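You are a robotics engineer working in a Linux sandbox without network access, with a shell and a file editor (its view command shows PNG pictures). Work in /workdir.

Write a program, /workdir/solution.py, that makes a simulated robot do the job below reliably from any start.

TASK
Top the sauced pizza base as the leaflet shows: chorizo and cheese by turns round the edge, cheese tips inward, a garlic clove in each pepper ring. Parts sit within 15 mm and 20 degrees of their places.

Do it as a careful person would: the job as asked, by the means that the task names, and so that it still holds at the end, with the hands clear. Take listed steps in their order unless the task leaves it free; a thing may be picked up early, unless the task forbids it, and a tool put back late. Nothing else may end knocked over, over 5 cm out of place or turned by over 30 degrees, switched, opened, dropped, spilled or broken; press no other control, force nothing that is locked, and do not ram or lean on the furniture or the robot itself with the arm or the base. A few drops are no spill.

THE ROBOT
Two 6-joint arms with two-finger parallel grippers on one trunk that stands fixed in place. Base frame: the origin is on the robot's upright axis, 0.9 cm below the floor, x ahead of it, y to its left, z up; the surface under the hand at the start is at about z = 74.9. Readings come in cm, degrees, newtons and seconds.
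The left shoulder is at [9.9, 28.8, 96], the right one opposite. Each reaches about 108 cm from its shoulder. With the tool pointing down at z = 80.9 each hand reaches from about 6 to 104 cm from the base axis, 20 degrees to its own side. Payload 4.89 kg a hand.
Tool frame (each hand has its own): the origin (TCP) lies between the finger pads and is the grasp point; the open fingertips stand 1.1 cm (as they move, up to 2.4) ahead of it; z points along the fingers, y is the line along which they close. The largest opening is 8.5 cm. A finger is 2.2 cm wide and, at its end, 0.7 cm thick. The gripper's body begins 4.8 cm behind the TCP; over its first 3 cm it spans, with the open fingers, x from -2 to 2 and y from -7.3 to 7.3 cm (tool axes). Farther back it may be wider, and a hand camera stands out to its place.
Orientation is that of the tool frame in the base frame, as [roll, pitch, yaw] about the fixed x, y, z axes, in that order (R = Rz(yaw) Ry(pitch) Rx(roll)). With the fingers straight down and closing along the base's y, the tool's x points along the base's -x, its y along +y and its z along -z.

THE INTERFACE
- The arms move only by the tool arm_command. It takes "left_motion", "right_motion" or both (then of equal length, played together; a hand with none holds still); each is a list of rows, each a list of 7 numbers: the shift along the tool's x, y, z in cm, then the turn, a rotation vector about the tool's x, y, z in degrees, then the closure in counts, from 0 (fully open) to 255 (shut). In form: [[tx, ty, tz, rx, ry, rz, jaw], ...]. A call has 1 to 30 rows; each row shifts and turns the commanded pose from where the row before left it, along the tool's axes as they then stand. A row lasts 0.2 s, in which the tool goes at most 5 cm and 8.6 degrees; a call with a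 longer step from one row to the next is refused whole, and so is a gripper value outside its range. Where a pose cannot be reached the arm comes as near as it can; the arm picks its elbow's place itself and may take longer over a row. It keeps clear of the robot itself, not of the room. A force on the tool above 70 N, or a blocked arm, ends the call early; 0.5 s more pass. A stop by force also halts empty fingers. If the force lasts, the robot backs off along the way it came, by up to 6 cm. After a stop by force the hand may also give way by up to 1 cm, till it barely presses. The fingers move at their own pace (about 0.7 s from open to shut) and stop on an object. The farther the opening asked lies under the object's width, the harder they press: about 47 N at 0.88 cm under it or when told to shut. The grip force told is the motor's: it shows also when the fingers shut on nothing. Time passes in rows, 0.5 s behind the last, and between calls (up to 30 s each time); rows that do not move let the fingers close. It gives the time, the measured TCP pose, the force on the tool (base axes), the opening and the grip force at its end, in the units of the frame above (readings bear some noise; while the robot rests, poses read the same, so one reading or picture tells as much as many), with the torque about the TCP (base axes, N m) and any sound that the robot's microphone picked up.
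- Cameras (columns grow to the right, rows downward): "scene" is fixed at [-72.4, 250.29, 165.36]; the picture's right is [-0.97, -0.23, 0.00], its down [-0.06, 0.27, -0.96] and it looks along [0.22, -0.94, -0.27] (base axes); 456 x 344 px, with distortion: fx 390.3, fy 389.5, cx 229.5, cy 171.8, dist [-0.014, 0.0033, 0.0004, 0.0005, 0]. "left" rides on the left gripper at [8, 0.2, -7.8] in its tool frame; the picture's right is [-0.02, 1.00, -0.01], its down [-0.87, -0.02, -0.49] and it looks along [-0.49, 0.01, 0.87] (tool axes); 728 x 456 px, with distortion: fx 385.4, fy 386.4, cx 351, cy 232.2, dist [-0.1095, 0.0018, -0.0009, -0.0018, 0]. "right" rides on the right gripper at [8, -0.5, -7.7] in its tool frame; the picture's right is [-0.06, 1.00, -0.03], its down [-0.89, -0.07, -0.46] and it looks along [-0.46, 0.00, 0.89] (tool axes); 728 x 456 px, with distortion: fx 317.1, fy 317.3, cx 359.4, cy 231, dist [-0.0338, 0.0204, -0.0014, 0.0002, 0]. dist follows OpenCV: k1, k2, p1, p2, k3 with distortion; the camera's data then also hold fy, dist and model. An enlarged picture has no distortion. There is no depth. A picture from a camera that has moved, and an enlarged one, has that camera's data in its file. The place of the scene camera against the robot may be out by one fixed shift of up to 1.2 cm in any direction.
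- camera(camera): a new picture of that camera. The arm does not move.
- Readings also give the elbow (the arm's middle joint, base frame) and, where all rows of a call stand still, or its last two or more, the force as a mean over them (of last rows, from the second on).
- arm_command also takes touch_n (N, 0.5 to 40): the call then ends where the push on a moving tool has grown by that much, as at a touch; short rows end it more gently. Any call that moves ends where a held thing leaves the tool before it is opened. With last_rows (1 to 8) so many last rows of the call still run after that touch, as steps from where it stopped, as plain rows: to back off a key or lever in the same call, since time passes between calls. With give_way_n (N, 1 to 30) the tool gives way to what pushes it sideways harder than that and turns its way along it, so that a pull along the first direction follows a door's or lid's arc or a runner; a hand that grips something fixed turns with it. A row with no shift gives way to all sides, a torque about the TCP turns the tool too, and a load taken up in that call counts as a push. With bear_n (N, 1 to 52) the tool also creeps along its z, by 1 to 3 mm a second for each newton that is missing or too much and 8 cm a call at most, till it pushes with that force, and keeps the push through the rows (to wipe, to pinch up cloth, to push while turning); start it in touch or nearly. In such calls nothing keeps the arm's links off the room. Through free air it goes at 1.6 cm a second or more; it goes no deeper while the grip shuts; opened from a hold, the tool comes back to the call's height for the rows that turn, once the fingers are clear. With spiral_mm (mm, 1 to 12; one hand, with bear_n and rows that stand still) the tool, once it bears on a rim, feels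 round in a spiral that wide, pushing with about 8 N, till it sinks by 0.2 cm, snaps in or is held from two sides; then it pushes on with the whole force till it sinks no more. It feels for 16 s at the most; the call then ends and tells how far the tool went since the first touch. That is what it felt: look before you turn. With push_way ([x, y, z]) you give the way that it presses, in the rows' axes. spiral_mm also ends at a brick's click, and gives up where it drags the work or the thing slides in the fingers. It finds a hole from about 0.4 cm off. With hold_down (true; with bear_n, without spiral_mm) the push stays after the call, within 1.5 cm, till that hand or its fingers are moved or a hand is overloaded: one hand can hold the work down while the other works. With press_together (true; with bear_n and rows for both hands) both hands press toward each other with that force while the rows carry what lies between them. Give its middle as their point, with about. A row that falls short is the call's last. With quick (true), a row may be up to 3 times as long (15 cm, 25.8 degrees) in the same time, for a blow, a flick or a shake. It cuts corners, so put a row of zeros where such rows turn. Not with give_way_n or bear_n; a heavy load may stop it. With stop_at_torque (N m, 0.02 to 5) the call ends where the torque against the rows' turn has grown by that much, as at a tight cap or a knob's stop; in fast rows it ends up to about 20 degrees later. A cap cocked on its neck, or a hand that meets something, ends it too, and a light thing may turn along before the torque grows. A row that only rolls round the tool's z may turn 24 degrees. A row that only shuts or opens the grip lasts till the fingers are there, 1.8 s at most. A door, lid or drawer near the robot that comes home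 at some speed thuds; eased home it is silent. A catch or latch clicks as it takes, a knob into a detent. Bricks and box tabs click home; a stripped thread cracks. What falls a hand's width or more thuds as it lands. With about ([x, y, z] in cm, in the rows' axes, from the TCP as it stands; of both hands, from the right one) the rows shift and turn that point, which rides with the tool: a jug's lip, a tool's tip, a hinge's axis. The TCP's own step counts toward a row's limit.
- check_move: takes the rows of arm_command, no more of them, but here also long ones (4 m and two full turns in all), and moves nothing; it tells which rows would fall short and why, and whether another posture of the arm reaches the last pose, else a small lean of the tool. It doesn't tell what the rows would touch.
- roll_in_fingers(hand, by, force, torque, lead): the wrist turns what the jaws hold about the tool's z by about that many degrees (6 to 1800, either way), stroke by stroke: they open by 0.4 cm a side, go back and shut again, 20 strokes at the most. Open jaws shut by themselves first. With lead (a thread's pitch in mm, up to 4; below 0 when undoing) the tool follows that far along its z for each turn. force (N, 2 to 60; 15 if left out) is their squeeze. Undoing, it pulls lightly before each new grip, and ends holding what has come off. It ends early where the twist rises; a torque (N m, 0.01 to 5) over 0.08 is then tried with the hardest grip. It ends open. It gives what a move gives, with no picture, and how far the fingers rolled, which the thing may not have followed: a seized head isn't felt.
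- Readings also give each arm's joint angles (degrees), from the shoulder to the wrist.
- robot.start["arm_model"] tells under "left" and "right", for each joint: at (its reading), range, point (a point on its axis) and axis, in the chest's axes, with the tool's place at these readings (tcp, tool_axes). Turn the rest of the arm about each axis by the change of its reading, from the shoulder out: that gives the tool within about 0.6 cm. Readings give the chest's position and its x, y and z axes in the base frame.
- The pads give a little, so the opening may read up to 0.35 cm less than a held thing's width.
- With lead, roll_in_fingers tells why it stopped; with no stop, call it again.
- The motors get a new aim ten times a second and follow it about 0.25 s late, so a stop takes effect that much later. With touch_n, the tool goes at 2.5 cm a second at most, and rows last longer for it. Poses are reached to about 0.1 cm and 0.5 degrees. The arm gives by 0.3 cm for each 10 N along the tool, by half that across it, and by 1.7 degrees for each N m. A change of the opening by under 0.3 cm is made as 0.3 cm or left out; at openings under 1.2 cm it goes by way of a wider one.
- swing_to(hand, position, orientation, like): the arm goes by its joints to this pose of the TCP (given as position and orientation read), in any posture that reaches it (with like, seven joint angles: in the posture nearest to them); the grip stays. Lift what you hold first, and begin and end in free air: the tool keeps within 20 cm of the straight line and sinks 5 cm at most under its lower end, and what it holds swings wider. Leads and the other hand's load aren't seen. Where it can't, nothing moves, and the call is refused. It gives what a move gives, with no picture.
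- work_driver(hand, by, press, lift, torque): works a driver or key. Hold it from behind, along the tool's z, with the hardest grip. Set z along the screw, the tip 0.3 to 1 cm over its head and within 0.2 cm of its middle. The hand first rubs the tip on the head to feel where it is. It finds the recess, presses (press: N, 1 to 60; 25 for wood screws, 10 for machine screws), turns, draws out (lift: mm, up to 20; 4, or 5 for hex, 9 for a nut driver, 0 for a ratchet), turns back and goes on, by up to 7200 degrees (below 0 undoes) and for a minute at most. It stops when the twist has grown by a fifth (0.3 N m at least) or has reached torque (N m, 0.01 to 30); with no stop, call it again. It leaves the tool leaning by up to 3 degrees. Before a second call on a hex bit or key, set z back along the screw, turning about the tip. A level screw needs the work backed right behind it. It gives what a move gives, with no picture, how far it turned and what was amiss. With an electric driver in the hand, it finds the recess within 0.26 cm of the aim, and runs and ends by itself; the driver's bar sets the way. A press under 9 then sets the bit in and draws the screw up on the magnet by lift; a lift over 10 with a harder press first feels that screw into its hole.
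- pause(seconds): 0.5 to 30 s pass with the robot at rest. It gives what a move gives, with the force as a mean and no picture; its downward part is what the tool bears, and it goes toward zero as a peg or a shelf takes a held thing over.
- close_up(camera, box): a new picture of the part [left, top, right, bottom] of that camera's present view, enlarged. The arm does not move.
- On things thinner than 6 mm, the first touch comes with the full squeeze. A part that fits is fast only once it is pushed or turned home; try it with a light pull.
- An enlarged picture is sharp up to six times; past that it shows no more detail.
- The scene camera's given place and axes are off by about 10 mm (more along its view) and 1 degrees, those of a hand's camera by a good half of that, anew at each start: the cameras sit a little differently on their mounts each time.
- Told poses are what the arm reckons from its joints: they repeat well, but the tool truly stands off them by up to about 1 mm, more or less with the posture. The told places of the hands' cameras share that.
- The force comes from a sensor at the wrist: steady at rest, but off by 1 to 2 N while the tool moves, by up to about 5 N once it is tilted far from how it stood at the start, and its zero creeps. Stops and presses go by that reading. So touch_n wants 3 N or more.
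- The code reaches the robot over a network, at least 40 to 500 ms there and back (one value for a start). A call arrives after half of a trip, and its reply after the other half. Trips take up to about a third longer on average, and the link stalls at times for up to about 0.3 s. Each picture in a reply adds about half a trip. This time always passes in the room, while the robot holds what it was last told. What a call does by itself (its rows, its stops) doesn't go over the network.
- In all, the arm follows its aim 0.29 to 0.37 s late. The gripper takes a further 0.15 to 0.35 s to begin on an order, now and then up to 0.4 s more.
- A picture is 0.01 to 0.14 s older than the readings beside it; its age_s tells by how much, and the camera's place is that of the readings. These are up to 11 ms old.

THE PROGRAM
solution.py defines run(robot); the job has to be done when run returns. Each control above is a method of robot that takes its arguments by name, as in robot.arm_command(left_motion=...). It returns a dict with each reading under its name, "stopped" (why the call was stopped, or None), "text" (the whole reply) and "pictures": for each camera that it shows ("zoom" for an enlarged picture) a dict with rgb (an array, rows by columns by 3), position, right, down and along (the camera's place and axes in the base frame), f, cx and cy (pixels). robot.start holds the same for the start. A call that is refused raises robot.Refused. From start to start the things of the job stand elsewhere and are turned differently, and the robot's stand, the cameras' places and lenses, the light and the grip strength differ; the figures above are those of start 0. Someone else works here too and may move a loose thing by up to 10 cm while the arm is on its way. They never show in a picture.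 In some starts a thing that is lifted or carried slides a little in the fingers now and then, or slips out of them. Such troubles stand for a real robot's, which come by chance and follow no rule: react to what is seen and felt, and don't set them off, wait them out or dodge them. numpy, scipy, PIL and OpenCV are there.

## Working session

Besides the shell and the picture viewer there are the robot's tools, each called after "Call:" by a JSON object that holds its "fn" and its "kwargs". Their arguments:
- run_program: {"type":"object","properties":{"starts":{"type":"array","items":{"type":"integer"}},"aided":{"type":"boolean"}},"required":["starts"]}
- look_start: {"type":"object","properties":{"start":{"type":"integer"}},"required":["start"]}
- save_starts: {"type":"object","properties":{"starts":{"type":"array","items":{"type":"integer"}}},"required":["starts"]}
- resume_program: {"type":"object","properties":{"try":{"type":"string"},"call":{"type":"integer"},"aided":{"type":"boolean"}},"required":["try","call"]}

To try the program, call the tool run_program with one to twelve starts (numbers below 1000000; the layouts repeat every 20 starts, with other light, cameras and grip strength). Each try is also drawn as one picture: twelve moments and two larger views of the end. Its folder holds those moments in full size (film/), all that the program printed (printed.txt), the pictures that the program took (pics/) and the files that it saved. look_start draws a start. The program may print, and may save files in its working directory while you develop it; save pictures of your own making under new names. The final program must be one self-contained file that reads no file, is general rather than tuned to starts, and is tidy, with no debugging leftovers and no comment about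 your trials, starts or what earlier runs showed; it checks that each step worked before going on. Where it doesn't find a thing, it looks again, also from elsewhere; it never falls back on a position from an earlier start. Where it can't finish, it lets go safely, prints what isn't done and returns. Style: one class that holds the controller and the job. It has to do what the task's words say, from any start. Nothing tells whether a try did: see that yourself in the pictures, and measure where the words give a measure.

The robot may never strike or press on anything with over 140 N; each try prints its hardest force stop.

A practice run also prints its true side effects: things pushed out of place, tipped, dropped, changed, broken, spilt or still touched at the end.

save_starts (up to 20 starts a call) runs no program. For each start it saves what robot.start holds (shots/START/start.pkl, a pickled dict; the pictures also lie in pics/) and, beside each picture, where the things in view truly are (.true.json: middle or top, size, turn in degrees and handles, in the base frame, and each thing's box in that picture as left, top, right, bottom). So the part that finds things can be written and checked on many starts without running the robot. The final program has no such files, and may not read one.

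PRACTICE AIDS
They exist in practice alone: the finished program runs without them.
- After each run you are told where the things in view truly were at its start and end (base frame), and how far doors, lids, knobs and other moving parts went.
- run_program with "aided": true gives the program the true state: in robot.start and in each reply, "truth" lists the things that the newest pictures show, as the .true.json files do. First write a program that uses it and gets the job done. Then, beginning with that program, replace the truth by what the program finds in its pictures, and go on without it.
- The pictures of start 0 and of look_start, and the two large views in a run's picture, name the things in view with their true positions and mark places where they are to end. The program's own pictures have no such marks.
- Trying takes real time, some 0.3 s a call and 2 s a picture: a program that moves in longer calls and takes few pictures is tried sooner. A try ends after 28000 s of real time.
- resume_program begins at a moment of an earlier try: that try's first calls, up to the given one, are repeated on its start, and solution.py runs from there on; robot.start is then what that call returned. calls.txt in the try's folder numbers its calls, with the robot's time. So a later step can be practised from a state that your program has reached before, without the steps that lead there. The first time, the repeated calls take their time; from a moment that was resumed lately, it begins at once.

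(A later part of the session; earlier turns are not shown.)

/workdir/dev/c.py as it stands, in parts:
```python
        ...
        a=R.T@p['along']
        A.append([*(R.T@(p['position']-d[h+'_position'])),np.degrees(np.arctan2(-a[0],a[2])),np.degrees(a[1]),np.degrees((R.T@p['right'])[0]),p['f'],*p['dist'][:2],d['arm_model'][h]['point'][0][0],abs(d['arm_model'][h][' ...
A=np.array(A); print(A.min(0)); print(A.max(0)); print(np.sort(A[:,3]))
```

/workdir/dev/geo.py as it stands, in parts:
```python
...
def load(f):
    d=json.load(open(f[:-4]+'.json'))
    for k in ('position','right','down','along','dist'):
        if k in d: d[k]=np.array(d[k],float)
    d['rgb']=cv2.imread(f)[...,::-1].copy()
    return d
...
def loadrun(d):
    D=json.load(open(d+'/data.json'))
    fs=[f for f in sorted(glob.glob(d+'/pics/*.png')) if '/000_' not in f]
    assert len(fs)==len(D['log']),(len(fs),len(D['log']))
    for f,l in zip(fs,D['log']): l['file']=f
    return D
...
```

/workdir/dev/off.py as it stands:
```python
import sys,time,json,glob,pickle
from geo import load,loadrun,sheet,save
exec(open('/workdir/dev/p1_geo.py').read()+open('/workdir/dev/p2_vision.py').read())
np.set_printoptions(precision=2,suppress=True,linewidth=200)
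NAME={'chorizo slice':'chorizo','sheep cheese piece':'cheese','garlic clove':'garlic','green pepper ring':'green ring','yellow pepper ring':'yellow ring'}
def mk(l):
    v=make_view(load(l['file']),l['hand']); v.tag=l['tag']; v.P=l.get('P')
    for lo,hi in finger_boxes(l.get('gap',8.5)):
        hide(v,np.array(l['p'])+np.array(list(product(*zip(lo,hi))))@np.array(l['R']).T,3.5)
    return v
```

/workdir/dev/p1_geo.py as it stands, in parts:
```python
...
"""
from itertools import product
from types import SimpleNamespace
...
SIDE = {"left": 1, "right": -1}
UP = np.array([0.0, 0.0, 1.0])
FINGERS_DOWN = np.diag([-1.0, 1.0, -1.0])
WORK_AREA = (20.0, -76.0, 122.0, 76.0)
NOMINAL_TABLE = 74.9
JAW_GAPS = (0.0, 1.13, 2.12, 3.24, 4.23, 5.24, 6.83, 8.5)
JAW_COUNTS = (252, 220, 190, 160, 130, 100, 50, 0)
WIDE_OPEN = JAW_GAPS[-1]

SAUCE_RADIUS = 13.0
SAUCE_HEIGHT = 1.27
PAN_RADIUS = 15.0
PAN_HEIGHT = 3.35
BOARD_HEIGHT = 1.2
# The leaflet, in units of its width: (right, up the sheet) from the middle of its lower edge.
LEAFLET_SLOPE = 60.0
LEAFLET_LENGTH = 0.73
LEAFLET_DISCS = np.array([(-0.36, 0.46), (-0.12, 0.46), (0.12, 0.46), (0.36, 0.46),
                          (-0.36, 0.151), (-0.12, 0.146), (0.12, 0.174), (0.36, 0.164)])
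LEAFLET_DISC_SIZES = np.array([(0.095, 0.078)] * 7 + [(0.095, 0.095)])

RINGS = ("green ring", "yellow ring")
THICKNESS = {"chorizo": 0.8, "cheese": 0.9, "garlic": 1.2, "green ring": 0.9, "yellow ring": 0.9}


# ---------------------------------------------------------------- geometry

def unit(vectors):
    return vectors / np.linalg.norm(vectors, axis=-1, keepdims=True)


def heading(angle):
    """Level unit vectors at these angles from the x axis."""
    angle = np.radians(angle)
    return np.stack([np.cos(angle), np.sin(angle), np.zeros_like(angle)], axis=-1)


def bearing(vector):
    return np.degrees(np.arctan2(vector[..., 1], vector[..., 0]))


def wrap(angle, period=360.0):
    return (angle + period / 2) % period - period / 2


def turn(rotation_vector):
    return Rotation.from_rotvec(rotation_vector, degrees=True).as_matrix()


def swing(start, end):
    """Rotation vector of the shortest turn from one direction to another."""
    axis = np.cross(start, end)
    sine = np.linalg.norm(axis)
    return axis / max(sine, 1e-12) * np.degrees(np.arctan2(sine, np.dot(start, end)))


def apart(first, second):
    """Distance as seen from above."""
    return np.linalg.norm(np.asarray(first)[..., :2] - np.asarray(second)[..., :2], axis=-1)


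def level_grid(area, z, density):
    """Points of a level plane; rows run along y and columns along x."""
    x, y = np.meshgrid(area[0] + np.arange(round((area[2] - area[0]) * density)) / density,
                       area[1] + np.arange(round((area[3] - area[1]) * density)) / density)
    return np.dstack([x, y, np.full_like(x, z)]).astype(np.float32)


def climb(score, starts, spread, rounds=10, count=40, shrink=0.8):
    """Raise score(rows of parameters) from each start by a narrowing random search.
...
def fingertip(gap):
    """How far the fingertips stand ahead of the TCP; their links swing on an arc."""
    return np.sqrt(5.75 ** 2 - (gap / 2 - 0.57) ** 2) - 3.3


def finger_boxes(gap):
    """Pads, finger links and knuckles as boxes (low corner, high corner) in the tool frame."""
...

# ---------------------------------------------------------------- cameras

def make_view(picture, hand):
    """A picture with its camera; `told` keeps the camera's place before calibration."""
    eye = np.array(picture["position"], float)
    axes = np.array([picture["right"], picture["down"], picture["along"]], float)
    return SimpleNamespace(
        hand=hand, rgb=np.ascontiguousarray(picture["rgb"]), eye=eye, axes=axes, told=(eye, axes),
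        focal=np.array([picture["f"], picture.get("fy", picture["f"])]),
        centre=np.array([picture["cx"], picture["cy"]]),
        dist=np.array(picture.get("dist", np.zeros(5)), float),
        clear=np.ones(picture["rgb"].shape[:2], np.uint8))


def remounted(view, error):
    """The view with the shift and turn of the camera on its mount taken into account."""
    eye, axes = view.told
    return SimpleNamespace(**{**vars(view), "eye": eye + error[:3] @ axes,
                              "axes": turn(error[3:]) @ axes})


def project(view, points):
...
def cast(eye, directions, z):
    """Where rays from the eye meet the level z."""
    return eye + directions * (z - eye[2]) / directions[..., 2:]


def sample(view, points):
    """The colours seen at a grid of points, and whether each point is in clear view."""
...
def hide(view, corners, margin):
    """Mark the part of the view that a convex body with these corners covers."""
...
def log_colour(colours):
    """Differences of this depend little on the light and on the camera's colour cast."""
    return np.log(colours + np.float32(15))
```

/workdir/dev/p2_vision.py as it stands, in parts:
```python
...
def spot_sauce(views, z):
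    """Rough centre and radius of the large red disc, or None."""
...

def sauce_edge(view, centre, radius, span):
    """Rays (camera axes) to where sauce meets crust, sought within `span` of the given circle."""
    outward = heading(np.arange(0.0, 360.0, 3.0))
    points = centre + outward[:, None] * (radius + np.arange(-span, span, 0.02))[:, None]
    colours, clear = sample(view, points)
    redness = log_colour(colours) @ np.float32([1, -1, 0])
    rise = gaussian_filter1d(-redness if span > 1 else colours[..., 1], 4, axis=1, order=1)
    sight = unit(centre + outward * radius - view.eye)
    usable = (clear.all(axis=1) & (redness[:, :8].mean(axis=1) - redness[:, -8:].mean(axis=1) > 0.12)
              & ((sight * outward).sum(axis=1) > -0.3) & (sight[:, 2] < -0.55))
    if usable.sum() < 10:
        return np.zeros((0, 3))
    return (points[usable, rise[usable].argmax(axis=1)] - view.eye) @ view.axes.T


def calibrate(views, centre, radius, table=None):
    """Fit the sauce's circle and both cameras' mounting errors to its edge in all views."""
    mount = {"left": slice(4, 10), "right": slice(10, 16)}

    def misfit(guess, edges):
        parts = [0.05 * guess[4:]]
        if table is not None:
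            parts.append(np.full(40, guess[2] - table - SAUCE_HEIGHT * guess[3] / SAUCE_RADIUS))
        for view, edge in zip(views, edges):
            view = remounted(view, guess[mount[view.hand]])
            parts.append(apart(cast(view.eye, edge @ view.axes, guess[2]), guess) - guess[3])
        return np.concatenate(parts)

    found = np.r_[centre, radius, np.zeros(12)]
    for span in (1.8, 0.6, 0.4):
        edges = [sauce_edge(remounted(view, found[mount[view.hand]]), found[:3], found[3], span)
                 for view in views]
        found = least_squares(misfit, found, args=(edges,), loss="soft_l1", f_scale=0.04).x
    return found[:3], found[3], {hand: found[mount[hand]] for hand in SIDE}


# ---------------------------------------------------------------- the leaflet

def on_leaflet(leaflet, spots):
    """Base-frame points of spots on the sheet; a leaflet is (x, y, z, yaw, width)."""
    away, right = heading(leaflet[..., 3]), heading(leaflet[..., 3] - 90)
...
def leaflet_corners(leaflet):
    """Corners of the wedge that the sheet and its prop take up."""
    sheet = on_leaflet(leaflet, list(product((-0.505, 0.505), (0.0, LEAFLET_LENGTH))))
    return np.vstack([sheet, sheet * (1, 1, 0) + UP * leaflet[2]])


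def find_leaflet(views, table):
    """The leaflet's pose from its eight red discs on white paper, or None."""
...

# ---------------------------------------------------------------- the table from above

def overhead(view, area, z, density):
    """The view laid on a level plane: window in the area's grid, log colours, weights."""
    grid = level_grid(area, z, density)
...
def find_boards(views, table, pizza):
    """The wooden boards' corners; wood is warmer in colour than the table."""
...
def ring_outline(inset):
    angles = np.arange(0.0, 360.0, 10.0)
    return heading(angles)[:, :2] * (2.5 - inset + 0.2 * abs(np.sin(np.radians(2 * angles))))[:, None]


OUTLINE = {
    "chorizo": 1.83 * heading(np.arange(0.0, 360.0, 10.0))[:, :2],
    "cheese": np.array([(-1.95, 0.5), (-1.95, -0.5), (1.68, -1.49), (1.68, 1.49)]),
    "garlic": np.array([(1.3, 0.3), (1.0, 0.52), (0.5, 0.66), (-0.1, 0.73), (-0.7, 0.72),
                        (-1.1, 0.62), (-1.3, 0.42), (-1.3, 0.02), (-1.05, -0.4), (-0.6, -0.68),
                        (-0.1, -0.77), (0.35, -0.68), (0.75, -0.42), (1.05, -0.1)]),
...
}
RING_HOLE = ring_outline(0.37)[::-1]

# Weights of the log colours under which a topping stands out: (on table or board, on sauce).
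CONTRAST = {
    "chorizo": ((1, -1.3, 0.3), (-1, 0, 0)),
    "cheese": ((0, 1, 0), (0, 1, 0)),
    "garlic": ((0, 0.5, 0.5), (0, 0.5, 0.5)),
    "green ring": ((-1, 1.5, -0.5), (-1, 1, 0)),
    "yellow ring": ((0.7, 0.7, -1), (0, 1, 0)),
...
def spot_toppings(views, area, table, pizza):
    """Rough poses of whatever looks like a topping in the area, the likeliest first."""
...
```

```bash
cd /workdir/dev; cat >> p2_vision.py <<'E'


def rim_points(loop, count):
    """Evenly spaced points along a closed outline, with their outward normals."""
    sides = np.roll(loop, -1, axis=0) - loop
    lengths = np.linalg.norm(sides, axis=1)
    ends = np.cumsum(lengths)
    marks = (np.arange(count) + 0.5) * ends[-1] / count
    index = np.searchsorted(ends, marks)
    points = loop[index] + sides[index] * (1 - (ends[index] - marks) / lengths[index])[:, None]
    return points, unit(sides[index, ::-1] * (1, -1))


def edge_maps(view, centre, blur):
    """Slopes of the log colours on a level patch round the centre, as heights of steps."""
    density, reach = min(1.6 / blur, 36), 5.0
    area = np.r_[centre[:2] - reach, centre[:2] + reach]
    colours, clear = sample(view, level_grid(area, centre[2], density))
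    colours = cv2.GaussianBlur(log_colour(colours), (0, 0), blur * density)
    pixel = np.linalg.norm(view.eye - centre) / view.focal[0]
    slopes = np.stack(np.gradient(colours, axis=(1, 0)), axis=2) * clear[..., None, None]
    slopes[[0, -1]] = slopes[:, [0, -1]] = 0
    return SimpleNamespace(slopes=(slopes * 2.5 * np.hypot(blur, pixel) * density).astype(np.float32),
                           eye=view.eye, z=centre[2], origin=area[:2], density=density)


def pose_axes(poses):
    """Axes of toppings whose poses are (x, y, z of the top face, yaw, tilt about x, tilt about y)."""
    return turn(poses[:, [4, 5, 3]] * (1, 1, 0)) @ turn(poses[:, 3:4] * UP)


def edge_support(kind, loops, scale, maps, contrast, poses):
    """For each pose, the share of the topping's visible edges that the pictures bear out."""
    flat, outward = (np.vstack(part) for part in zip(*(rim_points(loop, 32) for loop in loops)))
    axes = pose_axes(poses).astype(np.float32)
    plane, up = axes[:, :, :2].transpose(0, 2, 1), axes[:, None, :, 2]
    rim = np.float32(flat * scale) @ plane + np.float32(poses[:, None, :3])
    normals = np.float32(outward) @ plane
    tangents = np.cross(up, normals)
    support = 0
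    for patch in maps:
        sight = rim - np.float32(patch.eye)
        across = unit(np.cross(sight, tangents)[..., :2] + np.float32(1e-6))

        def response(offsets):
            spots = patch.eye[:2] + offsets[..., :2] * ((patch.z - patch.eye[2]) / offsets[..., 2:])
            cells = np.clip((spots - patch.origin) * patch.density + 0.5, 0, len(patch.slopes) - 1).astype(int)
            slopes = patch.slopes[cells[..., 1], cells[..., 0]]
            over = slopes[..., 0, :] * across[..., :1] + slopes[..., 1, :] * across[..., 1:]
            step = np.einsum("...c,...c", over, over)
            stray = np.maximum(np.einsum("...dc,...dc", slopes, slopes) - step, 0)
            return np.sqrt(step) / (np.sqrt(step + 16 * stray) + 0.2), over

        upper, over = response(sight)
        upper *= 0.65 - 0.35 * np.tanh(12 * (over @ np.float32(contrast)))
        if kind != "garlic":
            lower, _ = response(sight - up * np.float32(THICKNESS[kind] * scale))
            facing = np.clip(-8 * np.einsum("...c,...c", unit(sight), normals) - 0.4, 0, 1)
            upper += facing * (0.7 if kind == "chorizo" else 0.3) * (lower - upper)
        support = support + upper.mean(axis=1)
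    return support / len(maps)


def fit_topping(guess, views, pizza, thorough):
    """Refine a topping's pose against its edges in the views."""
    kind, scale = guess.kind, pizza.scale
    rise = 0.0 if kind == "garlic" else THICKNESS[kind] * scale / 2
    top = guess.centre + guess.axes[:, 2] * rise
    contrast = CONTRAST[kind][int(apart(top, pizza.centre) < SAUCE_RADIUS * scale)]
    maps = {blur: [edge_maps(view, top, blur) for view in views]
            for blur in ((0.14, 0.07, 0.03) if thorough else (0.1,))}
    tilt = 0.0 if kind == "garlic" else 1.0
    spread = np.array([0.2, 0.2, 0.35, 10, 9 * tilt, 9 * tilt])
    slant = swing(UP, guess.axes[:, 2])
    yaw = bearing(turn(-slant) @ guess.axes[:, 0])
    turns = {"cheese": (0, 120, 240), "garlic": (0, 60, 120, 180, 240, 300), "chorizo": (0,)}.get(kind, (0, 45))
    slants = [slant[:2], (0, 0)]
    if thorough and tilt:
        slants += list(28 * heading(np.arange(0.0, 360.0, 90.0))[:, :2])
    shapes = [[OUTLINE[kind]] + [RING_HOLE] * (kind in RINGS)]
    if kind == "garlic":
        shapes += [[OUTLINE[kind][::-1] * (1, -1)], [CLOVE_ON_EDGE]]
    results = []
    for face, loops in enumerate(shapes):
        poses = [np.r_[top, yaw + extra, lean] for extra, lean in product(turns, slants)]
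        for stage, patches in enumerate(maps.values()):
            poses, scores = climb(
                lambda trials: (edge_support(kind, loops, scale, patches, contrast, trials)
                                - 0.0006 * np.hypot(trials[:, 4], trials[:, 5])),
                poses[:(None, 5, 2)[stage]], spread * (1, 0.5, 0.25)[stage], 10 + 2 * stage, shrink=0.85)
        results.append((scores[0], face, poses[:1]))
    score, face, pose = max(results, key=lambda result: result[0])
    axes = pose_axes(pose)[0]
    return SimpleNamespace(kind=kind, centre=pose[0, :3] - axes[:, 2] * rise, axes=axes, score=score, face=face)


def face_colour(piece, view, scale):
    """Median log colour of the topping's top face."""
    flat = ring_outline(0.18) if piece.kind in RINGS else rim_points(OUTLINE[piece.kind], 36)[0] * 0.55
    local = np.column_stack([flat, np.full(len(flat), THICKNESS[piece.kind] / 2)])
    colours, _ = sample(view, (piece.centre + scale * local @ piece.axes.T)[None])
    return np.median(log_colour(colours[0]), axis=0)
E
python3 - <<'E'
s=open('p2_vision.py').read()
s=s.replace('''RING_HOLE = ring_outline(0.37)[::-1]
''','''RING_HOLE = ring_outline(0.37)[::-1]
CLOVE_ON_EDGE = np.array([(1.3, 0.0), (0.8, 0.36), (0.2, 0.57), (-0.4, 0.6), (-1.0, 0.44), (-1.3, 0.18),
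                          (-1.3, -0.18), (-1.0, -0.44), (-0.4, -0.6), (0.2, -0.57), (0.8, -0.36)])
''')
open('p2_vision.py','w').write(s)
E
cat >> off.py <<'E'
def yawof(p): return bearing(p.axes[:,0])
def tiltof(p): return np.degrees(np.arccos(np.clip(p.axes[2,2],-1,1)))
def yerr(p,t): return 0 if p.kind=='chorizo' else wrap(yawof(p)-t['yaw'],90 if p.kind in RINGS else 360)
E
cat > t4.py <<'E'
from off import *
St={}
for s in (0,1,3,7):
    D=loadrun(f'../runs/005_start{s}'); tab,c,r,e=pickle.load(open(f'cal{s}.pkl','rb')); L,B,S=pickle.load(open(f'det{s}.pkl','rb'))
    V=[remounted(mk(l),e[l['hand']]) for l in D['log'] if l['tag']=='near']
    W={h:np.median(log_colour(mk([l for l in D['log'] if l['hand']==h][7]).rgb[100:250]).reshape(-1,3),0) for h in SIDE}
    pz=SimpleNamespace(centre=c,scale=r/13)
    for t in D['T']:
        vs=[v for v in V if v.P==t['centre']]
        if len(vs)<2: continue
        g=min([p for p in S if p.kind==NAME[t['name']]],key=lambda p:apart(p.centre,t['centre']))
        t0=time.time(); p=fit_topping(g,vs,pz,True); d=p.centre-t['centre']
        col=np.mean([face_colour(p,v,pz.scale)-W[v.hand] for v in vs],0)
        St.setdefault(p.kind,[]).append([p.score,apart(d,[0,0]),d[2],yerr(p,t),tiltof(p)-t['tilt'],col[0]-col[1],col[1]-col[2],col[1],time.time()-t0])
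        if t['tilt']>2 or np.linalg.norm(d)>.3 or abs(yerr(p,t))>5 or tiltof(p)>4 or p.face: print(s,p.kind,t['centre'],t['tilt'],d,round(yerr(p,t)),round(tiltof(p)),round(p.score,2),p.face)
for k,a in St.items(): print(k,np.min(a,0),np.median(a,0),np.max(a,0),sep='\n   ')
E
python3 t4.py
```

```text
0 cheese [54.8, -22.4, 76.1] 23 [-0.05  0.08 -0.01] 1 23 0.75 0
0 cheese [50.3, -7.3, 75.4] 0 [ 0.02  0.08 -0.05] 0 4 0.71 0
0 cheese [54.2, -32.1, 76.4] 26 [-0.01  0.09  0.06] 0 26 0.78 0
0 chorizo [77.8, 41.6, 75.3] 0 [ 0.07  0.07 -0.04] 0 6 0.76 0
0 green ring [78.7, -39.7, 76.6] 0 [-0.01  0.09 -0.11] 0 4 0.6 0
0 chorizo [46.6, 23.6, 75.3] 0 [ 0.03  0.08 -0.02] 0 4 0.72 0
1 chorizo [82.2, 32.6, 75.3] 0 [ 0.04  0.17 -0.04] 0 6 0.73 0
1 chorizo [50.7, 25.3, 74.0] 0 [ 0.09  0.11 -0.  ] 0 4 0.71 0
1 garlic [91.6, 37.4, 74.3] 83 [0.02 0.13 0.26] -4 0 0.53 2
1 garlic [89.1, -19.6, 74.2] 0 [0.02 0.1  0.05] 15 0 0.43 2
1 green ring [83.3, -39.8, 75.4] 0 [ 0.04  0.13 -0.19] -1 5 0.61 0
1 garlic [92.5, 32.3, 74.2] 0 [ 0.21  0.26 -0.1 ] -2 0 0.48 0
3 chorizo [81.5, 12.1, 74.1] 0 [ 0.01  0.01 -0.06] 0 5 0.77 0
3 green ring [74.4, -29.5, 75.2] 0 [-0.03 -0.03 -0.14] 1 6 0.59 0
3 yellow ring [66.8, 22.3, 75.2] 0 [ 0.17  0.18 -0.56] 1 0 0.48 0
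7 cheese [76.9, -40.6, 74.7] 37 [-0.04  0.07 -0.34] -2 9 0.46 0
7 chorizo [50.9, 44.5, 74.1] 0 [-0.01 -0.    0.03] 0 4 0.74 0
7 green ring [61.2, 45.6, 74.8] 14 [-0.01 -0.02 -0.12] 1 15 0.55 0
7 chorizo [35.3, 6.9, 74.1] 0 [ 0.01  0.07 -0.08] 0 4 0.72 0
chorizo
   [ 0.66  0.01 -0.1   0.    1.3   0.17 -0.06 -1.39  0.12]
   [ 0.72  0.07 -0.04  0.    2.97  0.52  0.03 -1.02  0.14]
   [ 0.77  0.19  0.03  0.    6.3   0.8   0.24 -0.38  0.17]
cheese
   [  0.46   0.02  -0.34  -2.4  -27.68  -0.15  -0.04  -0.17   0.18]
   [ 0.74  0.1  -0.04 -0.09  0.83 -0.03  0.16  0.11  0.19]
   [0.81 0.16 0.09 0.58 4.   0.1  0.27 0.29 0.21]
green ring
   [ 0.55  0.02 -0.19 -1.3   1.37 -0.33  0.56 -0.32  0.26]
   [ 0.58  0.1  -0.13  0.59  3.77 -0.23  0.75 -0.1   0.27]
   [ 0.62  0.23 -0.11  1.25  5.75 -0.1   1.08 -0.09  0.28]
garlic
   [  0.43   0.01  -0.2   -4.32 -83.    -0.14  -0.05  -0.12   0.22]
   [ 0.53  0.09 -0.01  0.23  0.   -0.04  0.07  0.14  0.24]
   [ 0.76  0.33  0.26 14.75  0.    0.09  0.22  0.23  0.25]
yellow ring
   [ 0.48  0.06 -0.56 -2.66  0.28  0.04  0.62 -0.33  0.25]
   [ 0.61  0.14 -0.11 -0.51  3.11  0.17  0.87  0.01  0.26]
   [ 0.64  0.24 -0.05  1.02  3.84  0.29  1.31  0.13  0.28]
```

```bash
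cd /workdir/dev; python3 - <<'E'
s=open('p1_geo.py').read()
s=s.replace('''
RINGS = (''','''LEAFLET_ICONS = np.array([(-0.041, 0.612), (0.199, 0.612), (0.439, 0.612), (-0.281, 0.302), (-0.041, 0.302)])
INNER_CIRCLE, OUTER_CIRCLE = 4.67, 10.4

RINGS = (''',1)
s=s.replace('''

# ---------------------------------------------------------------- geometry''','''SQUEEZE = {"chorizo": 0.25, "cheese": 0.14, "garlic": 0.22, "green ring": 0.35, "yellow ring": 0.35}
PLACE_TOLERANCE, TURN_TOLERANCE = 0.8, 13.0
HOVER = 4.5


# ---------------------------------------------------------------- geometry''',1)
s=s.replace('''

# ---------------------------------------------------------------- cameras''','''

def box_points(low, high, spacing):
    """Points all over the faces of a box."""
    lines = [np.linspace(a, b, int(np.ceil((b - a) / spacing)) + 1) for a, b in zip(low, high)]
    points = np.stack(np.meshgrid(*lines), axis=-1).reshape(-1, 3)
    return points[(np.isclose(points, low) | np.isclose(points, high)).any(axis=1)]


@lru_cache(maxsize=256)
def hand_points(gap, margin):
    """The hand's outside in the tool frame, widened sideways by the margin."""
    body = [((-4.2, -6.6, -9.5), (4.2, 6.6, -6.0)), ((-4.5, -4.5, -20.0), (4.5, 4.5, -7.0)),
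            ((4.0, -3.5, -13.0), (12.0, 3.5, -6.0))]
    wider = np.array([margin, margin, 0.0])
    boxes = zip(finger_boxes(gap) + body, [0.3, 0.7, 1.0] * 2 + [2.0] * 3)
    return np.vstack([box_points(low - wider, high + wider, spacing) for (low, high), spacing in boxes])


def tool_axes(yaw, lean=(0.0, 0.0, 0.0)):
    """The tool turned about the vertical and then leant by a level rotation vector."""
    return turn(lean) @ turn(UP * yaw) @ FINGERS_DOWN


# ---------------------------------------------------------------- cameras''',1)
s=s.replace('from itertools import product','from functools import lru_cache\nfrom itertools import combinations, product')
s=s.replace('''def make_view(picture, hand):''','''def make_view(picture, hand, fingers):''')
s=s.replace('''        clear=np.ones(picture["rgb"].shape[:2], np.uint8))''','''        fingers=fingers, clear=np.ones(picture["rgb"].shape[:2], np.uint8))''')
open('p1_geo.py','w').write(s)

s=open('p2_vision.py').read()
s=s.replace('''def sauce_edge(view, centre, radius, span):
    """Rays (camera axes) to where sauce meets crust, sought within `span` of the given circle."""''','''def sauce_edge(view, centre, radius, span):
    """Where sauce meets crust, sought within `span` of the given circle.

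    Returns rays to it in the camera's axes, and how many rays there should have been.
    """''')
s=s.replace('''    usable = (clear.all(axis=1) & (redness[:, :8].mean(axis=1) - redness[:, -8:].mean(axis=1) > 0.12)
              & ((sight * outward).sum(axis=1) > -0.3) & (sight[:, 2] < -0.55))
    if usable.sum() < 10:
        return np.zeros((0, 3))
    return (points[usable, rise[usable].argmax(axis=1)] - view.eye) @ view.axes.T
''','''    in_sight = clear.all(axis=1) & ((sight * outward).sum(axis=1) > -0.3) & (sight[:, 2] < -0.55)
    found = in_sight & (redness[:, :8].mean(axis=1) - redness[:, -8:].mean(axis=1) > 0.12)
    return (points[found, rise[found].argmax(axis=1)] - view.eye) @ view.axes.T, in_sight.sum()
''')
s=s.replace('found[:3], found[3], span)\n','found[:3], found[3], span)[0]\n')
s=s.replace('''

# ---------------------------------------------------------------- the leaflet
''','''

def centre_sauce(views, centre, radius):
    """Refine the centre of a sauce disc whose height and radius are known."""
    for span in (1.8, 0.6, 0.4):
        edge = np.vstack([cast(view.eye, sauce_edge(view, centre, radius, span)[0] @ view.axes, centre[2])
                          for view in views])
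        if len(edge) < 40:
            return None
        fit = least_squares(lambda guess: apart(edge, guess) - radius, centre[:2], loss="soft_l1", f_scale=0.04)
        centre = np.r_[fit.x, centre[2]]
    return centre


# Points all round the crust, half a degree apart, in units of the sauce's radius.
CRUST_BAND = heading(np.arange(0.0, 360.0, 0.5)) * np.linspace(1.02, 1.15, 66)[:, None, None]


def crust_waves(colours, clear):
    """How far the crust's wavy ridge strays outward, from the colours at CRUST_BAND."""
    band = gaussian_filter(log_colour(colours).mean(axis=2), 2, mode=("nearest", "wrap"))
    smooth = gaussian_filter1d(band, 16, axis=1, mode="wrap")
    slope = np.gradient(smooth, axis=0)[14:48]
    stray = -((band - smooth)[14:48] * slope).sum(axis=0) / ((slope ** 2).sum(axis=0) + 1e-6)
    usable = gaussian_filter1d(clear.all(axis=0) * 1.0, 12, mode="wrap") > 0.95
    return np.clip(stray, -2, 2) * usable


def crust_turn(seen, drawn, about):
    """The turn within 34 degrees of `about` that lays the drawn crust on the one seen."""
    turns = np.round(about) + np.arange(-34.0, 34.5, 0.5)
    match = np.array([seen @ np.roll(drawn, round(2 * angle)) for angle in turns])
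    match /= np.linalg.norm(seen) * np.linalg.norm(drawn) + 1e-9
    return turns[match.argmax()] if match.max() > 0.35 else about


# ---------------------------------------------------------------- the leaflet
''')
s=s.replace('''

# ---------------------------------------------------------------- the table from above
''','''

def read_order(view, leaflet):
    """The kinds of topping in the order of the leaflet's steps, told by their icons' colours."""
    patch = np.stack(np.meshgrid(*[np.linspace(-0.034, 0.034, 35)] * 2), axis=-1)
    icons = [log_colour(sample(view, on_leaflet(leaflet, icon + patch))[0]) for icon in LEAFLET_ICONS]
    middle = np.s_[12:23, 12:23]
    tests = {"chorizo": lambda icon: -np.median(icon[middle][..., 1]),
             "green ring": lambda icon: np.percentile(icon @ (-1, 1, 0), 90) - np.median(icon[middle] @ (-1, 1, 0)),
             "yellow ring": lambda icon: np.percentile(icon @ (1, 0, -1), 90) - np.median(icon[middle] @ (1, 0, -1)),
             "cheese": lambda icon: np.median(icon[middle] @ (1, 0, -1)) - np.percentile(icon @ (1, 0, -1), 20),
             "garlic": lambda icon: 0}
    order = [None] * len(icons)
    for kind, test in tests.items():
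        step = max((step for step, taken in enumerate(order) if not taken), key=lambda step: test(icons[step]))
        order[step] = kind
    return order


def read_pattern(view, leaflet):
    """The places that the picture from above shows, and the waves of its crust.

    A place's angle counts from the top of the picture, and so does its yaw.
    """
    def drawn(points):
        spots = LEAFLET_DISCS[-1] + (points[..., 1::-1] * (-1, 1)) * LEAFLET_DISC_SIZES[-1]
        return sample(view, on_leaflet(leaflet, spots))

    outward = heading(np.arange(0.0, 360.0, 3.0))[:, :2]
    spokes = outward[:, None] * np.linspace(0.85, 1.15, 120)[:, None]
    redness = gaussian_filter1d(log_colour(drawn(spokes)[0]) @ (1, -1, 0), 1.5, axis=1)
    red = redness > (np.percentile(redness[:, :50], 70) + np.percentile(redness[:, 75:], 70)) / 2
    edge = spokes[np.arange(len(red)), red.shape[1] - 1 - red[:, ::-1].argmax(axis=1)]

    def stretch(oval):
        return np.array([(oval[2], oval[4]), (oval[4], oval[3])])

    oval = least_squares(lambda oval: np.linalg.norm((edge - oval[:2]) @ np.linalg.inv(stretch(oval)), axis=1) - 1,
                         (0, 0, 1, 1, 0), loss="soft_l1", f_scale=0.003).x

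    def colour(radius, angle, loop):
        points = (radius * heading(angle)[:2] + loop) / SAUCE_RADIUS
        return log_colour(drawn(points[None] @ stretch(oval) + oval[:2])[0][0])

    places = []
    inner, outer = np.arange(0.0, 360.0, 90.0), np.arange(0.0, 360.0, 30.0)
    green = [np.percentile(colour(INNER_CIRCLE, angle, ring_outline(0.18)) @ (-1, 1, 0), 70) for angle in inner]
    for angle, is_green in zip(inner, green > np.median(green)):
        places += [(RINGS[0 if is_green else 1], INNER_CIRCLE, angle), ("garlic", INNER_CIRCLE, angle)]
    pale = [np.median(colour(OUTER_CIRCLE, angle, 0.5 * outward)[:, 1]) for angle in outer]
    for angle, is_pale in zip(outer, pale > np.median(pale)):
        places.append(("cheese" if is_pale else "chorizo", OUTER_CIRCLE, angle))
    places = [SimpleNamespace(kind=kind, radius=radius, angle=angle, piece=None) for kind, radius, angle in places]
    return places, crust_waves(*drawn(CRUST_BAND[..., :2] @ stretch(oval) + oval[:2]))


# ---------------------------------------------------------------- the table from above
''')
open('p2_vision.py','w').write(s)
E
cat > p3_ctl.py <<'E'


# ---------------------------------------------------------------- the robot and its job

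class PizzaTopper:
    """Drives both arms, keeps a model of the table, and lays the toppings one by one."""

    def __init__(self, robot):
        self.robot = robot
        self.reading = robot.start
        self.gap = dict.fromkeys(SIDE, WIDE_OPEN)
        self.camera_error = {hand: np.zeros(6) for hand in SIDE}
        self.mount = {}
        for hand in SIDE:
            position, axes = self.pose(hand)
            view = make_view(robot.start["pictures"][hand], hand, [])
            self.mount[hand] = (view, (view.eye - position) @ axes, view.axes @ axes)
        self.parked = set()
        self.table = NOMINAL_TABLE
        self.pizza = self.leaflet = self.drawn_crust = None
        self.boards, self.loose, self.places, self.order = [], [], [], []
        self.relief = self.draw_relief()

    # ------------------------------------------------------------ the arms

    def pose(self, hand):
        axes = Rotation.from_euler("xyz", self.reading[f"{hand}_orientation"], degrees=True).as_matrix()
        return np.array(self.reading[f"{hand}_position"], float), axes

    def posture(self, hand, position, axes):
        """How the arm stands at a tool pose: its heading, its wrist joints, and whether it gets there."""
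        model = self.robot.start["arm_model"][hand]
        joints = np.array(model["point"]) + self.robot.start["chest position"]
        links = np.linalg.norm(np.diff(joints, axis=0), axis=1)
        sideways = (joints[5] - joints[0]) @ model["axis"][1]
        flange = np.subtract(model["tcp"], model["point"][5])
        length = abs(flange @ model["axis"][6])
        wrist = position - length * axes[:, 2]
        azimuth = bearing(wrist - joints[0]) - np.degrees(np.arcsin(sideways / max(apart(wrist, joints[0]), 20)))
        across = heading(azimuth + 90)
        forward = unit(np.cross(axes[:, 2], across))
        knee = wrist - forward * np.sqrt(flange @ flange - length ** 2)
        stretch = np.hypot((knee - joints[0]) @ heading(azimuth), knee[2] - joints[0, 2])
        roll = np.degrees(np.arccos(np.clip(-axes[:, 0] @ forward, -1, 1)))
        return SimpleNamespace(azimuth=azimuth, roll=roll,
                               joints=np.array([wrist, knee, knee - sideways * across]),
                               spare=min(links[2] + links[3] - 0.7 - stretch, stretch - 16))

    def reaches(self, hand, position, axes):
        posture = self.posture(hand, position, axes)
        return posture.spare > 0 and posture.roll < 160

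    def line(self, hand, start, end, step=4.0):
        """Poses from start to end, one for each row; the wrist keeps off its end stops."""
        def coordinates(position, axes):
            lean = swing(-UP, axes[:, 2])
            azimuth = self.posture(hand, position, axes).azimuth
            return np.r_[position, azimuth + wrap(bearing(turn(-lean) @ -axes[:, 0]) - azimuth), lean]

        first, last = coordinates(*start), coordinates(*end)
        change = last - first
        rows = max(1, int(np.ceil(max(np.linalg.norm(change[:3]) / step, np.linalg.norm(change[3:]) / 7.0))))
        return [(row[:3], tool_axes(row[3], row[4:])) for row in np.linspace(first, last, rows + 1)[1:]]

    def follow(self, hand, poses, **options):
        """Move through the poses; False where the robot stopped on the way."""
        position, axes = self.pose(hand)
        counts, rows = float(np.interp(self.gap[hand], JAW_GAPS, JAW_COUNTS)), []
        for next_position, next_axes in poses:
            twist = Rotation.from_matrix(axes.T @ next_axes).as_rotvec(degrees=True)
            parts = int(np.linalg.norm(twist) // 8.5) + 1
            for part in range(parts):
                shift = (next_position - position) @ axes @ turn(twist * part / parts)
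                rows.append([*(shift / parts).tolist(), *(twist / parts).tolist(), counts])
            position, axes = next_position, next_axes
        for first in range(0, len(rows), 30):
            self.reading = self.robot.arm_command(**{f"{hand}_motion": rows[first:first + 30]}, **options)
            if self.reading["stopped"]:
                return False
        return True

    def set_gap(self, hand, *gaps):
        self.gap[hand] = gaps[-1]
        rows = [[0, 0, 0, 0, 0, 0, float(np.interp(gap, JAW_GAPS, JAW_COUNTS))] for gap in gaps]
        self.reading = self.robot.arm_command(**{f"{hand}_motion": rows + rows[-1:]})

    def grip_force(self, hand):
        return self.reading[f"{hand}_grasp_force"]

    def intrusion(self, points):
        """How far the lowest of these points lies under the top of what stands on the table."""
        cells = np.round((points[..., :2] - WORK_AREA[:2]) * RELIEF_DENSITY).astype(int)
        cells = np.clip(cells, 0, np.array(self.relief.shape[::-1]) - 1)
        return (self.relief[cells[..., 1], cells[..., 0]] - points[..., 2]).max(axis=-1)

    def hand_intrusion(self, hand, pose, gap, margin):
        position, axes = pose
        wrist = self.posture(hand, *pose).joints[:, None] + JOINT_SHELL
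        return max(self.intrusion(position + hand_points(round(gap, 2), margin) @ axes.T),
                   self.intrusion(wrist.reshape(-1, 3)))

    def route(self, hand, goal):
        """The lowest way to the goal that clears everything: straight, or up, across and down."""
        start, gap = self.pose(hand), self.gap[hand]

        def raised(pose, z, back):
            position = np.array([pose[0][0] - back, pose[0][1], z])
            for _ in range(12):
                posture = self.posture(hand, position, pose[1])
                if posture.spare < 0:
                    position = position - heading(posture.azimuth) * np.sign(position[0] - 50)
            return position, pose[1]

        def clear(poses, margin, height):
            return all(self.posture(hand, *pose).spare > -0.5
                       and self.hand_intrusion(hand, pose, gap, margin) < -height for pose in poses)

        direct = self.line(hand, start, goal)
        if clear([start] + direct, 1.5, 2.0):
            return direct
        lowest = max(start[0][2], goal[0][2])
        front = self.leaflet[0] - 10 if self.leaflet is not None else WORK_AREA[2]
        for z, detour in product(np.arange(lowest, max(lowest, self.table + 34) + 2, 2.0), (0, 1)):
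            first, last = (raised(pose, z, detour * max(0, pose[0][0] - front)) for pose in (start, goal))
            out, over, down = (self.line(hand, *leg) for leg in ((start, first), (first, last), (last, goal)))
            if clear(over + [first], 1.5, 2.0) and clear(out + down, 0.1, -0.3):
                break
        return out + over + down

    def travel(self, hand, goal):
        """Bring a hand to a pose through free air, with the other hand out of the way."""
        for other in SIDE.keys() - {hand}:
            self.park(other)
        self.parked.discard(hand)
        arrived = self.follow(hand, self.route(hand, goal) + [goal] * 2)
        return arrived and np.linalg.norm(self.pose(hand)[0] - goal[0]) < 1.0

    def park(self, hand):
        if hand not in self.parked:
            self.parked.add(hand)
            self.follow(hand, self.route(hand, (np.array([42.0, 54.0 * SIDE[hand], 106.0]), tool_axes(0))))

    def lower(self, hand, goal):
        """Go straight down to the goal, slowly at the end, till a touch; tells the way left."""
        near = (goal[0] + 1.2 * UP, goal[1])
        self.follow(hand, self.line(hand, self.pose(hand), near, 0.5) + self.line(hand, near, goal, 0.2), touch_n=4)
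        return self.pose(hand)[0][2] - goal[0][2]

    def lift(self, hand, height=HOVER):
        position, axes = self.pose(hand)
        heights = [*np.linspace(0.3, 1.2, 3), *np.linspace(1.2, height, 4)[1:], height, height]
        return self.follow(hand, [(position + rise * UP, axes) for rise in heights])

    # ------------------------------------------------------------ the cameras

    def aim(self, hand, eye, target, yaw=0.0):
        """The tool pose that has the camera at `eye` and the target in view beside the fingers."""
        upright = tool_axes(yaw)
        axes = turn(swing(upright @ FREE_SIGHT, unit(np.subtract(target, eye)))) @ upright
        return eye - axes @ self.mount[hand][1], axes

    def prepare(self, view):
        """The calibrated view, with what the fingers cover marked."""
        view = remounted(view, self.camera_error[view.hand])
        view.clear = np.ones_like(view.clear)
        for corners in view.fingers:
            hide(view, corners, 2.0 if self.camera_error[view.hand].any() else 5.0)
        return view

    def look(self, hand, target=None, radius=4.5):
        """A new picture; with a target, an enlarged one of that radius round it."""
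        position, axes = self.pose(hand)
        if target is None:
            picture = self.robot.camera(camera=hand)["pictures"][hand]
        else:
            lens, offset, camera_axes = self.mount[hand]
            lens.told = (position + axes @ offset, camera_axes @ axes.T)
            lens = remounted(lens, self.camera_error[hand])
            size = np.array(lens.rgb.shape[1::-1])
            half = radius * lens.focal[1] / max((target - lens.eye) @ lens.axes[2], 1.0)
            half = size * np.clip(half / size[1], 0.07, 0.49)
            middle = np.clip(project(lens, target), half, size - 1 - half)
            box = [int(edge) for edge in (*(middle - half), *(middle + half))]
            picture = self.robot.close_up(camera=hand, box=box)["pictures"]["zoom"]
        fingers = [position + np.array(list(product(*zip(*box)))) @ axes.T
                   for box in finger_boxes(min(self.reading[f"{hand}_finger_gap"], WIDE_OPEN))]
        return self.prepare(make_view(picture, hand, fingers))

    def look_from(self, hand, eye, target, yaw=0.0, radius=None):
        self.travel(hand, self.aim(hand, np.array(eye, float), target, yaw))
        return self.look(hand) if radius is None else self.look(hand, target, radius)

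    def look_twice(self, hand, target):
        """Two enlarged pictures of a spot from well apart, along lines of sight that are free."""
        here, axes = self.pose(hand)
        spots = target + np.vstack([2.2 * heading(np.arange(0.0, 360.0, 45.0)), np.zeros(3)])
        present = float(np.clip(bearing(-axes[:, 0]), -100, 100))
        options = []
        for distance, slant, azimuth, yaw in product((24, 33, 42), (10, 22, 34), range(0, 360, 30),
                                                     (present, 0.0)):
            sight = heading(float(azimuth)) * np.sin(np.radians(slant)) + UP * np.cos(np.radians(slant))
            pose = self.aim(hand, target + distance * sight, target, yaw)
            lean = np.linalg.norm(swing(-UP, pose[1][:, 2]))
            if lean < 40 and self.reaches(hand, *pose) and self.hand_intrusion(hand, pose, WIDE_OPEN, 1.5) < -3:
                blocked = (self.intrusion(spots[:, None] + np.arange(2.0, distance)[:, None] * sight) > 0).mean()
                cost = 60 * blocked + 0.4 * distance + 0.1 * lean + 0.4 * abs(slant - 22) + 0.03 * abs(yaw - present)
                options.append((cost, sight, pose))
        if len(options) < 2:
            return []
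        pair = min(combinations(options, 2),
                   key=lambda two: two[0][0] + two[1][0] + 250 * max(0, two[0][1] @ two[1][1] - 0.8))
        views = []
        for _, _, pose in sorted(pair, key=lambda option: np.linalg.norm(option[2][0] - here)):
            self.travel(hand, pose)
            views.append(self.look(hand, target, 5.0))
        return views

    # ------------------------------------------------------------ the model of the table

    def draw_relief(self, without=None):
        """A map of how high things stand on the table."""
        def cells(points):
            return np.round((points[:, :2] - WORK_AREA[:2]) * RELIEF_DENSITY).astype(np.int32)

        def add(loops, height):
            covered = cv2.fillPoly(np.zeros(relief.shape, np.uint8), loops, 1) > 0
            relief[covered] = np.maximum(relief[covered], height)

        grid = level_grid(WORK_AREA, self.table, RELIEF_DENSITY)
        relief = grid[..., 2].copy()
        for board in self.boards:
            add([cells(board)], self.table + BOARD_HEIGHT)
        if self.leaflet is not None:
            away, width = heading(self.leaflet[3]), self.leaflet[4]
            depth = (grid - self.leaflet[:3]) @ away
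            beside = abs((grid - self.leaflet[:3]) @ np.cross(away, UP)) > width / 2 + 0.2
            slope = np.radians(LEAFLET_SLOPE)
            height = np.clip((depth + 0.4) * np.tan(slope), 0, LEAFLET_LENGTH * width * np.sin(slope) + 0.5)
            relief = np.maximum(relief, self.table + np.where(depth > 0.46 * width, 100, height * ~beside))
        if self.pizza is not None:
            scale = self.pizza.scale
            pan = np.interp(apart(grid, self.pizza.centre) / scale, *zip(*PAN_PROFILE), right=0)
            relief = np.maximum(relief, self.table + pan * scale)
            for piece in self.loose + [place.piece for place in self.places if place.piece]:
                if piece is not without:
                    body = body_points(piece, scale)
                    hole = [cells(piece.centre + scale * RING_HOLE @ piece.axes[:, :2].T)] * (piece.kind in RINGS)
                    add([cv2.convexHull(cells(body))[:, 0]] + hole, body[:, 2].max())
        return relief

    def sweep(self, shift=(0.0, 0.0, 0.0)):
        """Pictures of the whole table and of what stands behind it."""
        views = []
        for hand in sorted(SIDE, key=self.parked.__contains__):
            self.gap[hand] = WIDE_OPEN
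            for x, y, ahead, inward in SWEEP:
                eye = np.array([x, y * SIDE[hand], NOMINAL_TABLE + 40]) + np.multiply(shift, (1, SIDE[hand], 1))
                views.append(self.look_from(hand, eye, eye + (ahead, -inward * SIDE[hand], -40)))
        return views

    def free_spot(self, spots):
        """Of these points on a flat top, the one with the most free room round it, or None."""
        circles = np.arange(0.0, 8.1, 0.5)[:, None, None] * heading(np.arange(0.0, 360.0, 6.0))
        room = [np.r_[self.intrusion(spot + circles) > 0.3, True].argmax() for spot in spots]
        return spots[int(np.argmax(room))] if max(room, default=0) > 7 else None

    def spots_before_pan(self, hand):
        centre = np.r_[self.pizza.centre[:2], self.table]
        return [centre + turn(UP * self.leaflet[3]) @ (-back, aside * SIDE[hand], 0)
                for back, aside in product((22, 25, 28), range(0, 31, 3))]

    def touch_table(self):
        """Find the table's height with the fingertips at a bare spot."""
        hand = "right"
        spot = self.free_spot(self.spots_before_pan(hand))
        if spot is None:
            return
        self.gap[hand] = 1.5
        level, axes = spot + UP * fingertip(self.gap[hand]), tool_axes(0)
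        if not self.travel(hand, (level + UP * HOVER, axes)):
            return
        self.lower(hand, (level + UP * 0.9, axes))
        if not self.follow(hand, self.line(hand, self.pose(hand), (level - UP * 0.9, axes), 0.07), touch_n=3):
            self.table = self.pose(hand)[0][2] - fingertip(self.gap[hand]) + 0.03
        self.lift(hand)

    def find_furnishings(self, views):
        """Find the leaflet and the boards; the views lose what the leaflet covers."""
        leaflet = find_leaflet(views, self.table)
        if leaflet is not None:
            self.leaflet = leaflet
        for view in views:
            hide(view, leaflet_corners(self.leaflet), 0.3)
        self.boards = find_boards(views, self.table, self.pizza)

    def survey(self):
        """Find the pizza base and the leaflet, calibrate the cameras and map the table."""
        views = []
        for shift in SWEEP_SHIFTS:
            views += self.sweep(shift)
            sauce, self.leaflet = spot_sauce(views, self.table + SAUCE_HEIGHT), find_leaflet(views, self.table)
            if sauce is not None and self.leaflet is not None:
                break
        else:
            raise RuntimeError("the pizza base or the leaflet is nowhere to be seen")
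        self.relief = self.draw_relief()
        for hand in reversed(SIDE):
            for offset, yaw in CALIBRATION_VIEWS:
                eye = sauce[0] + np.multiply(offset, (1, SIDE[hand], 1))
                views.append(self.look_from(hand, eye, sauce[0], yaw * SIDE[hand]))
        for touched in (False, True):
            *sauce, self.camera_error = calibrate(views, *sauce, self.table if touched else None)
            self.pizza = SimpleNamespace(centre=sauce[0], scale=sauce[1] / SAUCE_RADIUS, yaw=self.leaflet[3])
            self.table = sauce[0][2] - SAUCE_HEIGHT * self.pizza.scale
            views = [self.prepare(view) for view in views]
            self.find_furnishings(views)
            self.find_loose(views)
            if not touched:
                self.touch_table()

    def find_loose(self, views):
        laid = [place.piece for place in self.places if place.piece]
        self.loose = find_toppings(views, self.table, self.pizza, laid)
        self.relief = self.draw_relief()

    def read_leaflet(self):
        hand, width = "right", self.leaflet[4]
        self.gap[hand] = WIDE_OPEN
        facing = unit(UP * 0.8 - heading(self.leaflet[3]))
        middle, from_above = on_leaflet(self.leaflet, [(0.05, 0.46), LEAFLET_DISCS[-1]])
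        self.order = read_order(self.look_from(hand, middle + 42 * facing, middle, radius=0.33 * width), self.leaflet)
        view = self.look_from(hand, from_above + 32 * facing, from_above, radius=0.13 * width)
        self.places, self.drawn_crust = read_pattern(view, self.leaflet)

    def view_pizza(self, hand):
        centre = self.pizza.centre
        return [self.look_from(hand, centre + (-7, aside * SIDE[hand], 41), centre, radius=16.5 * self.pizza.scale)
                for aside in (-7, 9)]

    def locate_pizza(self, hand):
        """Measure where the base stands and how it is turned; gives the pictures taken for it."""
        radius, z = SAUCE_RADIUS * self.pizza.scale, self.pizza.centre[2]
        for _ in range(3):
            views = self.view_pizza(hand)
            if all(sauce_in_place(view, self.pizza.centre, radius, 1.5) for view in views):
                break
            sauce = spot_sauce([self.look(hand)], z)
            if sauce is not None:
                self.pizza.centre = sauce[0]
        centre = centre_sauce(views, self.pizza.centre, radius)
        if centre is None:
            raise RuntimeError("the pizza base is nowhere to be seen")
        ridge = centre + UP * CRUST_HEIGHT * self.pizza.scale + radius * CRUST_BAND
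        waves = sum(crust_waves(*sample(view, ridge)) for view in views)
        self.pizza.centre, self.pizza.yaw = centre, crust_turn(waves, self.drawn_crust, self.pizza.yaw)
        return views
E
python3 - <<'E'
s=open('p1_geo.py').read()
s=s.replace('''PAN_HEIGHT = 3.35
''','''CRUST_HEIGHT = 1.5
PAN_PROFILE = ((13.2, SAUCE_HEIGHT), (14.0, SAUCE_HEIGHT + CRUST_HEIGHT), (14.5, 3.35), (PAN_RADIUS, 3.35))
''')
s=s.replace('''HOVER = 4.5
''','''HOVER = 4.5

# Camera places for the left hand; the right hand's are mirrored.
SWEEP = ((36, 40, 10, 0), (58, 42, 9, 0), (79, 44, 15, 3), (68, 24, 30, 14), (58, 16, 10, 0), (36, 12, 10, 0))
SWEEP_SHIFTS = ((0, 0, 0), (4, -6, -3), (-4, 7, -6))
CALIBRATION_VIEWS = (((-24, 4, 29), -30), ((-2, 22, 30), 60), ((-6, -18, 32), -110),
                     ((-12, 20, 30), -120), ((-14, -16, 30), 50), ((3, 4, 25), -20))
''')
s=s.replace('''NOMINAL_TABLE =''','''RELIEF_DENSITY = 8
NOMINAL_TABLE =''')
s=s.replace('''WIDE_OPEN = JAW_GAPS[-1]
''','''WIDE_OPEN = JAW_GAPS[-1]
FREE_SIGHT = np.array([-np.sin(0.3), 0.0, np.cos(0.3)])
JOINT_SHELL = 7.0 * Rotation.create_group("I").apply([0.6, 0.0, 0.8])
''')
open('p1_geo.py','w').write(s)
s=open('p2_vision.py').read()
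s=s.replace('''def calibrate(''','''def sauce_in_place(view, centre, radius, span):
    """False where the view shows that the sauce's edge is not within `span` of this circle."""
    edge, expected = sauce_edge(view, centre, radius, span)
    return expected < 12 or len(edge) > 0.6 * expected


def calibrate(''')
s+='''

def body_points(piece, scale):
    """The corners of the topping's upper and lower faces."""
    flat = CHEESE_WITH_RIND if piece.kind == "cheese" else OUTLINE[piece.kind]
    local = [np.column_stack([flat, np.full(len(flat), side * THICKNESS[piece.kind] / 2)]) for side in (-1, 1)]
    return piece.centre + scale * np.vstack(local) @ piece.axes.T


def find_toppings(views, table, pizza, laid):
    return [piece for piece in spot_toppings(views, WORK_AREA, table, pizza) if piece.score > 0.52]
'''
s=s.replace('''CLOVE_ON_EDGE =''','''CHEESE_WITH_RIND = np.array([(-1.95, 0.5), (-1.95, -0.5), (1.95, -1.55), (1.95, 1.55)])
CLOVE_ON_EDGE =''',1)
open('p2_vision.py','w').write(s)
E
cat > devlog.py <<'E'


import pickle, time
class Dev(PizzaTopper):
    def __init__(s, robot):
        s.T=[]; s.log=[]; s.tag='survey'; s.t0=time.time(); s.now=[]
        class Wrap:
            start=robot.start; Refused=robot.Refused
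            def __getattr__(w,n):
                def f(**k):
                    r=getattr(robot,n)(**k); s.note(r); return r
                return f
        super().__init__(Wrap()); s.note(robot.start)
    def note(s,r):
        s.now=r.get('truth') or []
        for t in s.now:
            if not any(u['name']==t['name'] and np.linalg.norm(np.subtract(u['centre'],t['centre']))<.5 for u in s.T): s.T.append(dict(t,seen=len(s.log)))
    def look(s,hand,target=None,radius=4.5):
        v=super().look(hand,target,radius)
        s.log.append(dict(hand=hand,tag=s.tag,fingers=v.fingers,P=None if target is None else list(target),truth=s.now)); return v
    def travel(s,hand,goal):
        ok=super().travel(hand,goal)
        if not ok: print('short',s.tag,hand,goal[0].round(),s.pose(hand)[0].round(),(s.reading['stopped'] or '')[:150])
        return ok
    def dump(s,**k):
        pickle.dump(dict(T=s.T,log=s.log,**{n:getattr(s,n) for n in ('camera_error','table','pizza','leaflet','boards','loose','places','order','drawn_crust')},**k),open('data.pkl','wb'))
E
cat > collect2.py <<'E'
def run(robot):
    s=Dev(robot)
    for h in SIDE: s.park(h)
    s.survey(); s.tag='leaflet'; s.read_leaflet(); s.tag='pizza'; s.locate_pizza('right'); s.tag='near'
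    for h,sg in (('right',-1),('left',1)):
        for t in [t for t in s.T if t['size'][0]<7 and t['centre'][1]*sg>0]:
            s.look_twice(h,np.array(t['centre']))
    s.dump()
    print([k[:3] for k in s.order],''.join(p.kind[0] if 'ring' in p.kind else p.kind[2] for p in s.places),'yaw',s.pizza.yaw,[t['yaw']+90 for t in s.T if 'pizza' in t['name']],'table',round(s.table,2),min(t['foot_top_z'][0] for t in s.T if t['tilt']==0),len(s.T))
E
cat p1_geo.py p2_vision.py p3_ctl.py devlog.py collect2.py > ../solution.py; python3 -c "exec(open('../solution.py').read())"
```

```text
(no output)
```

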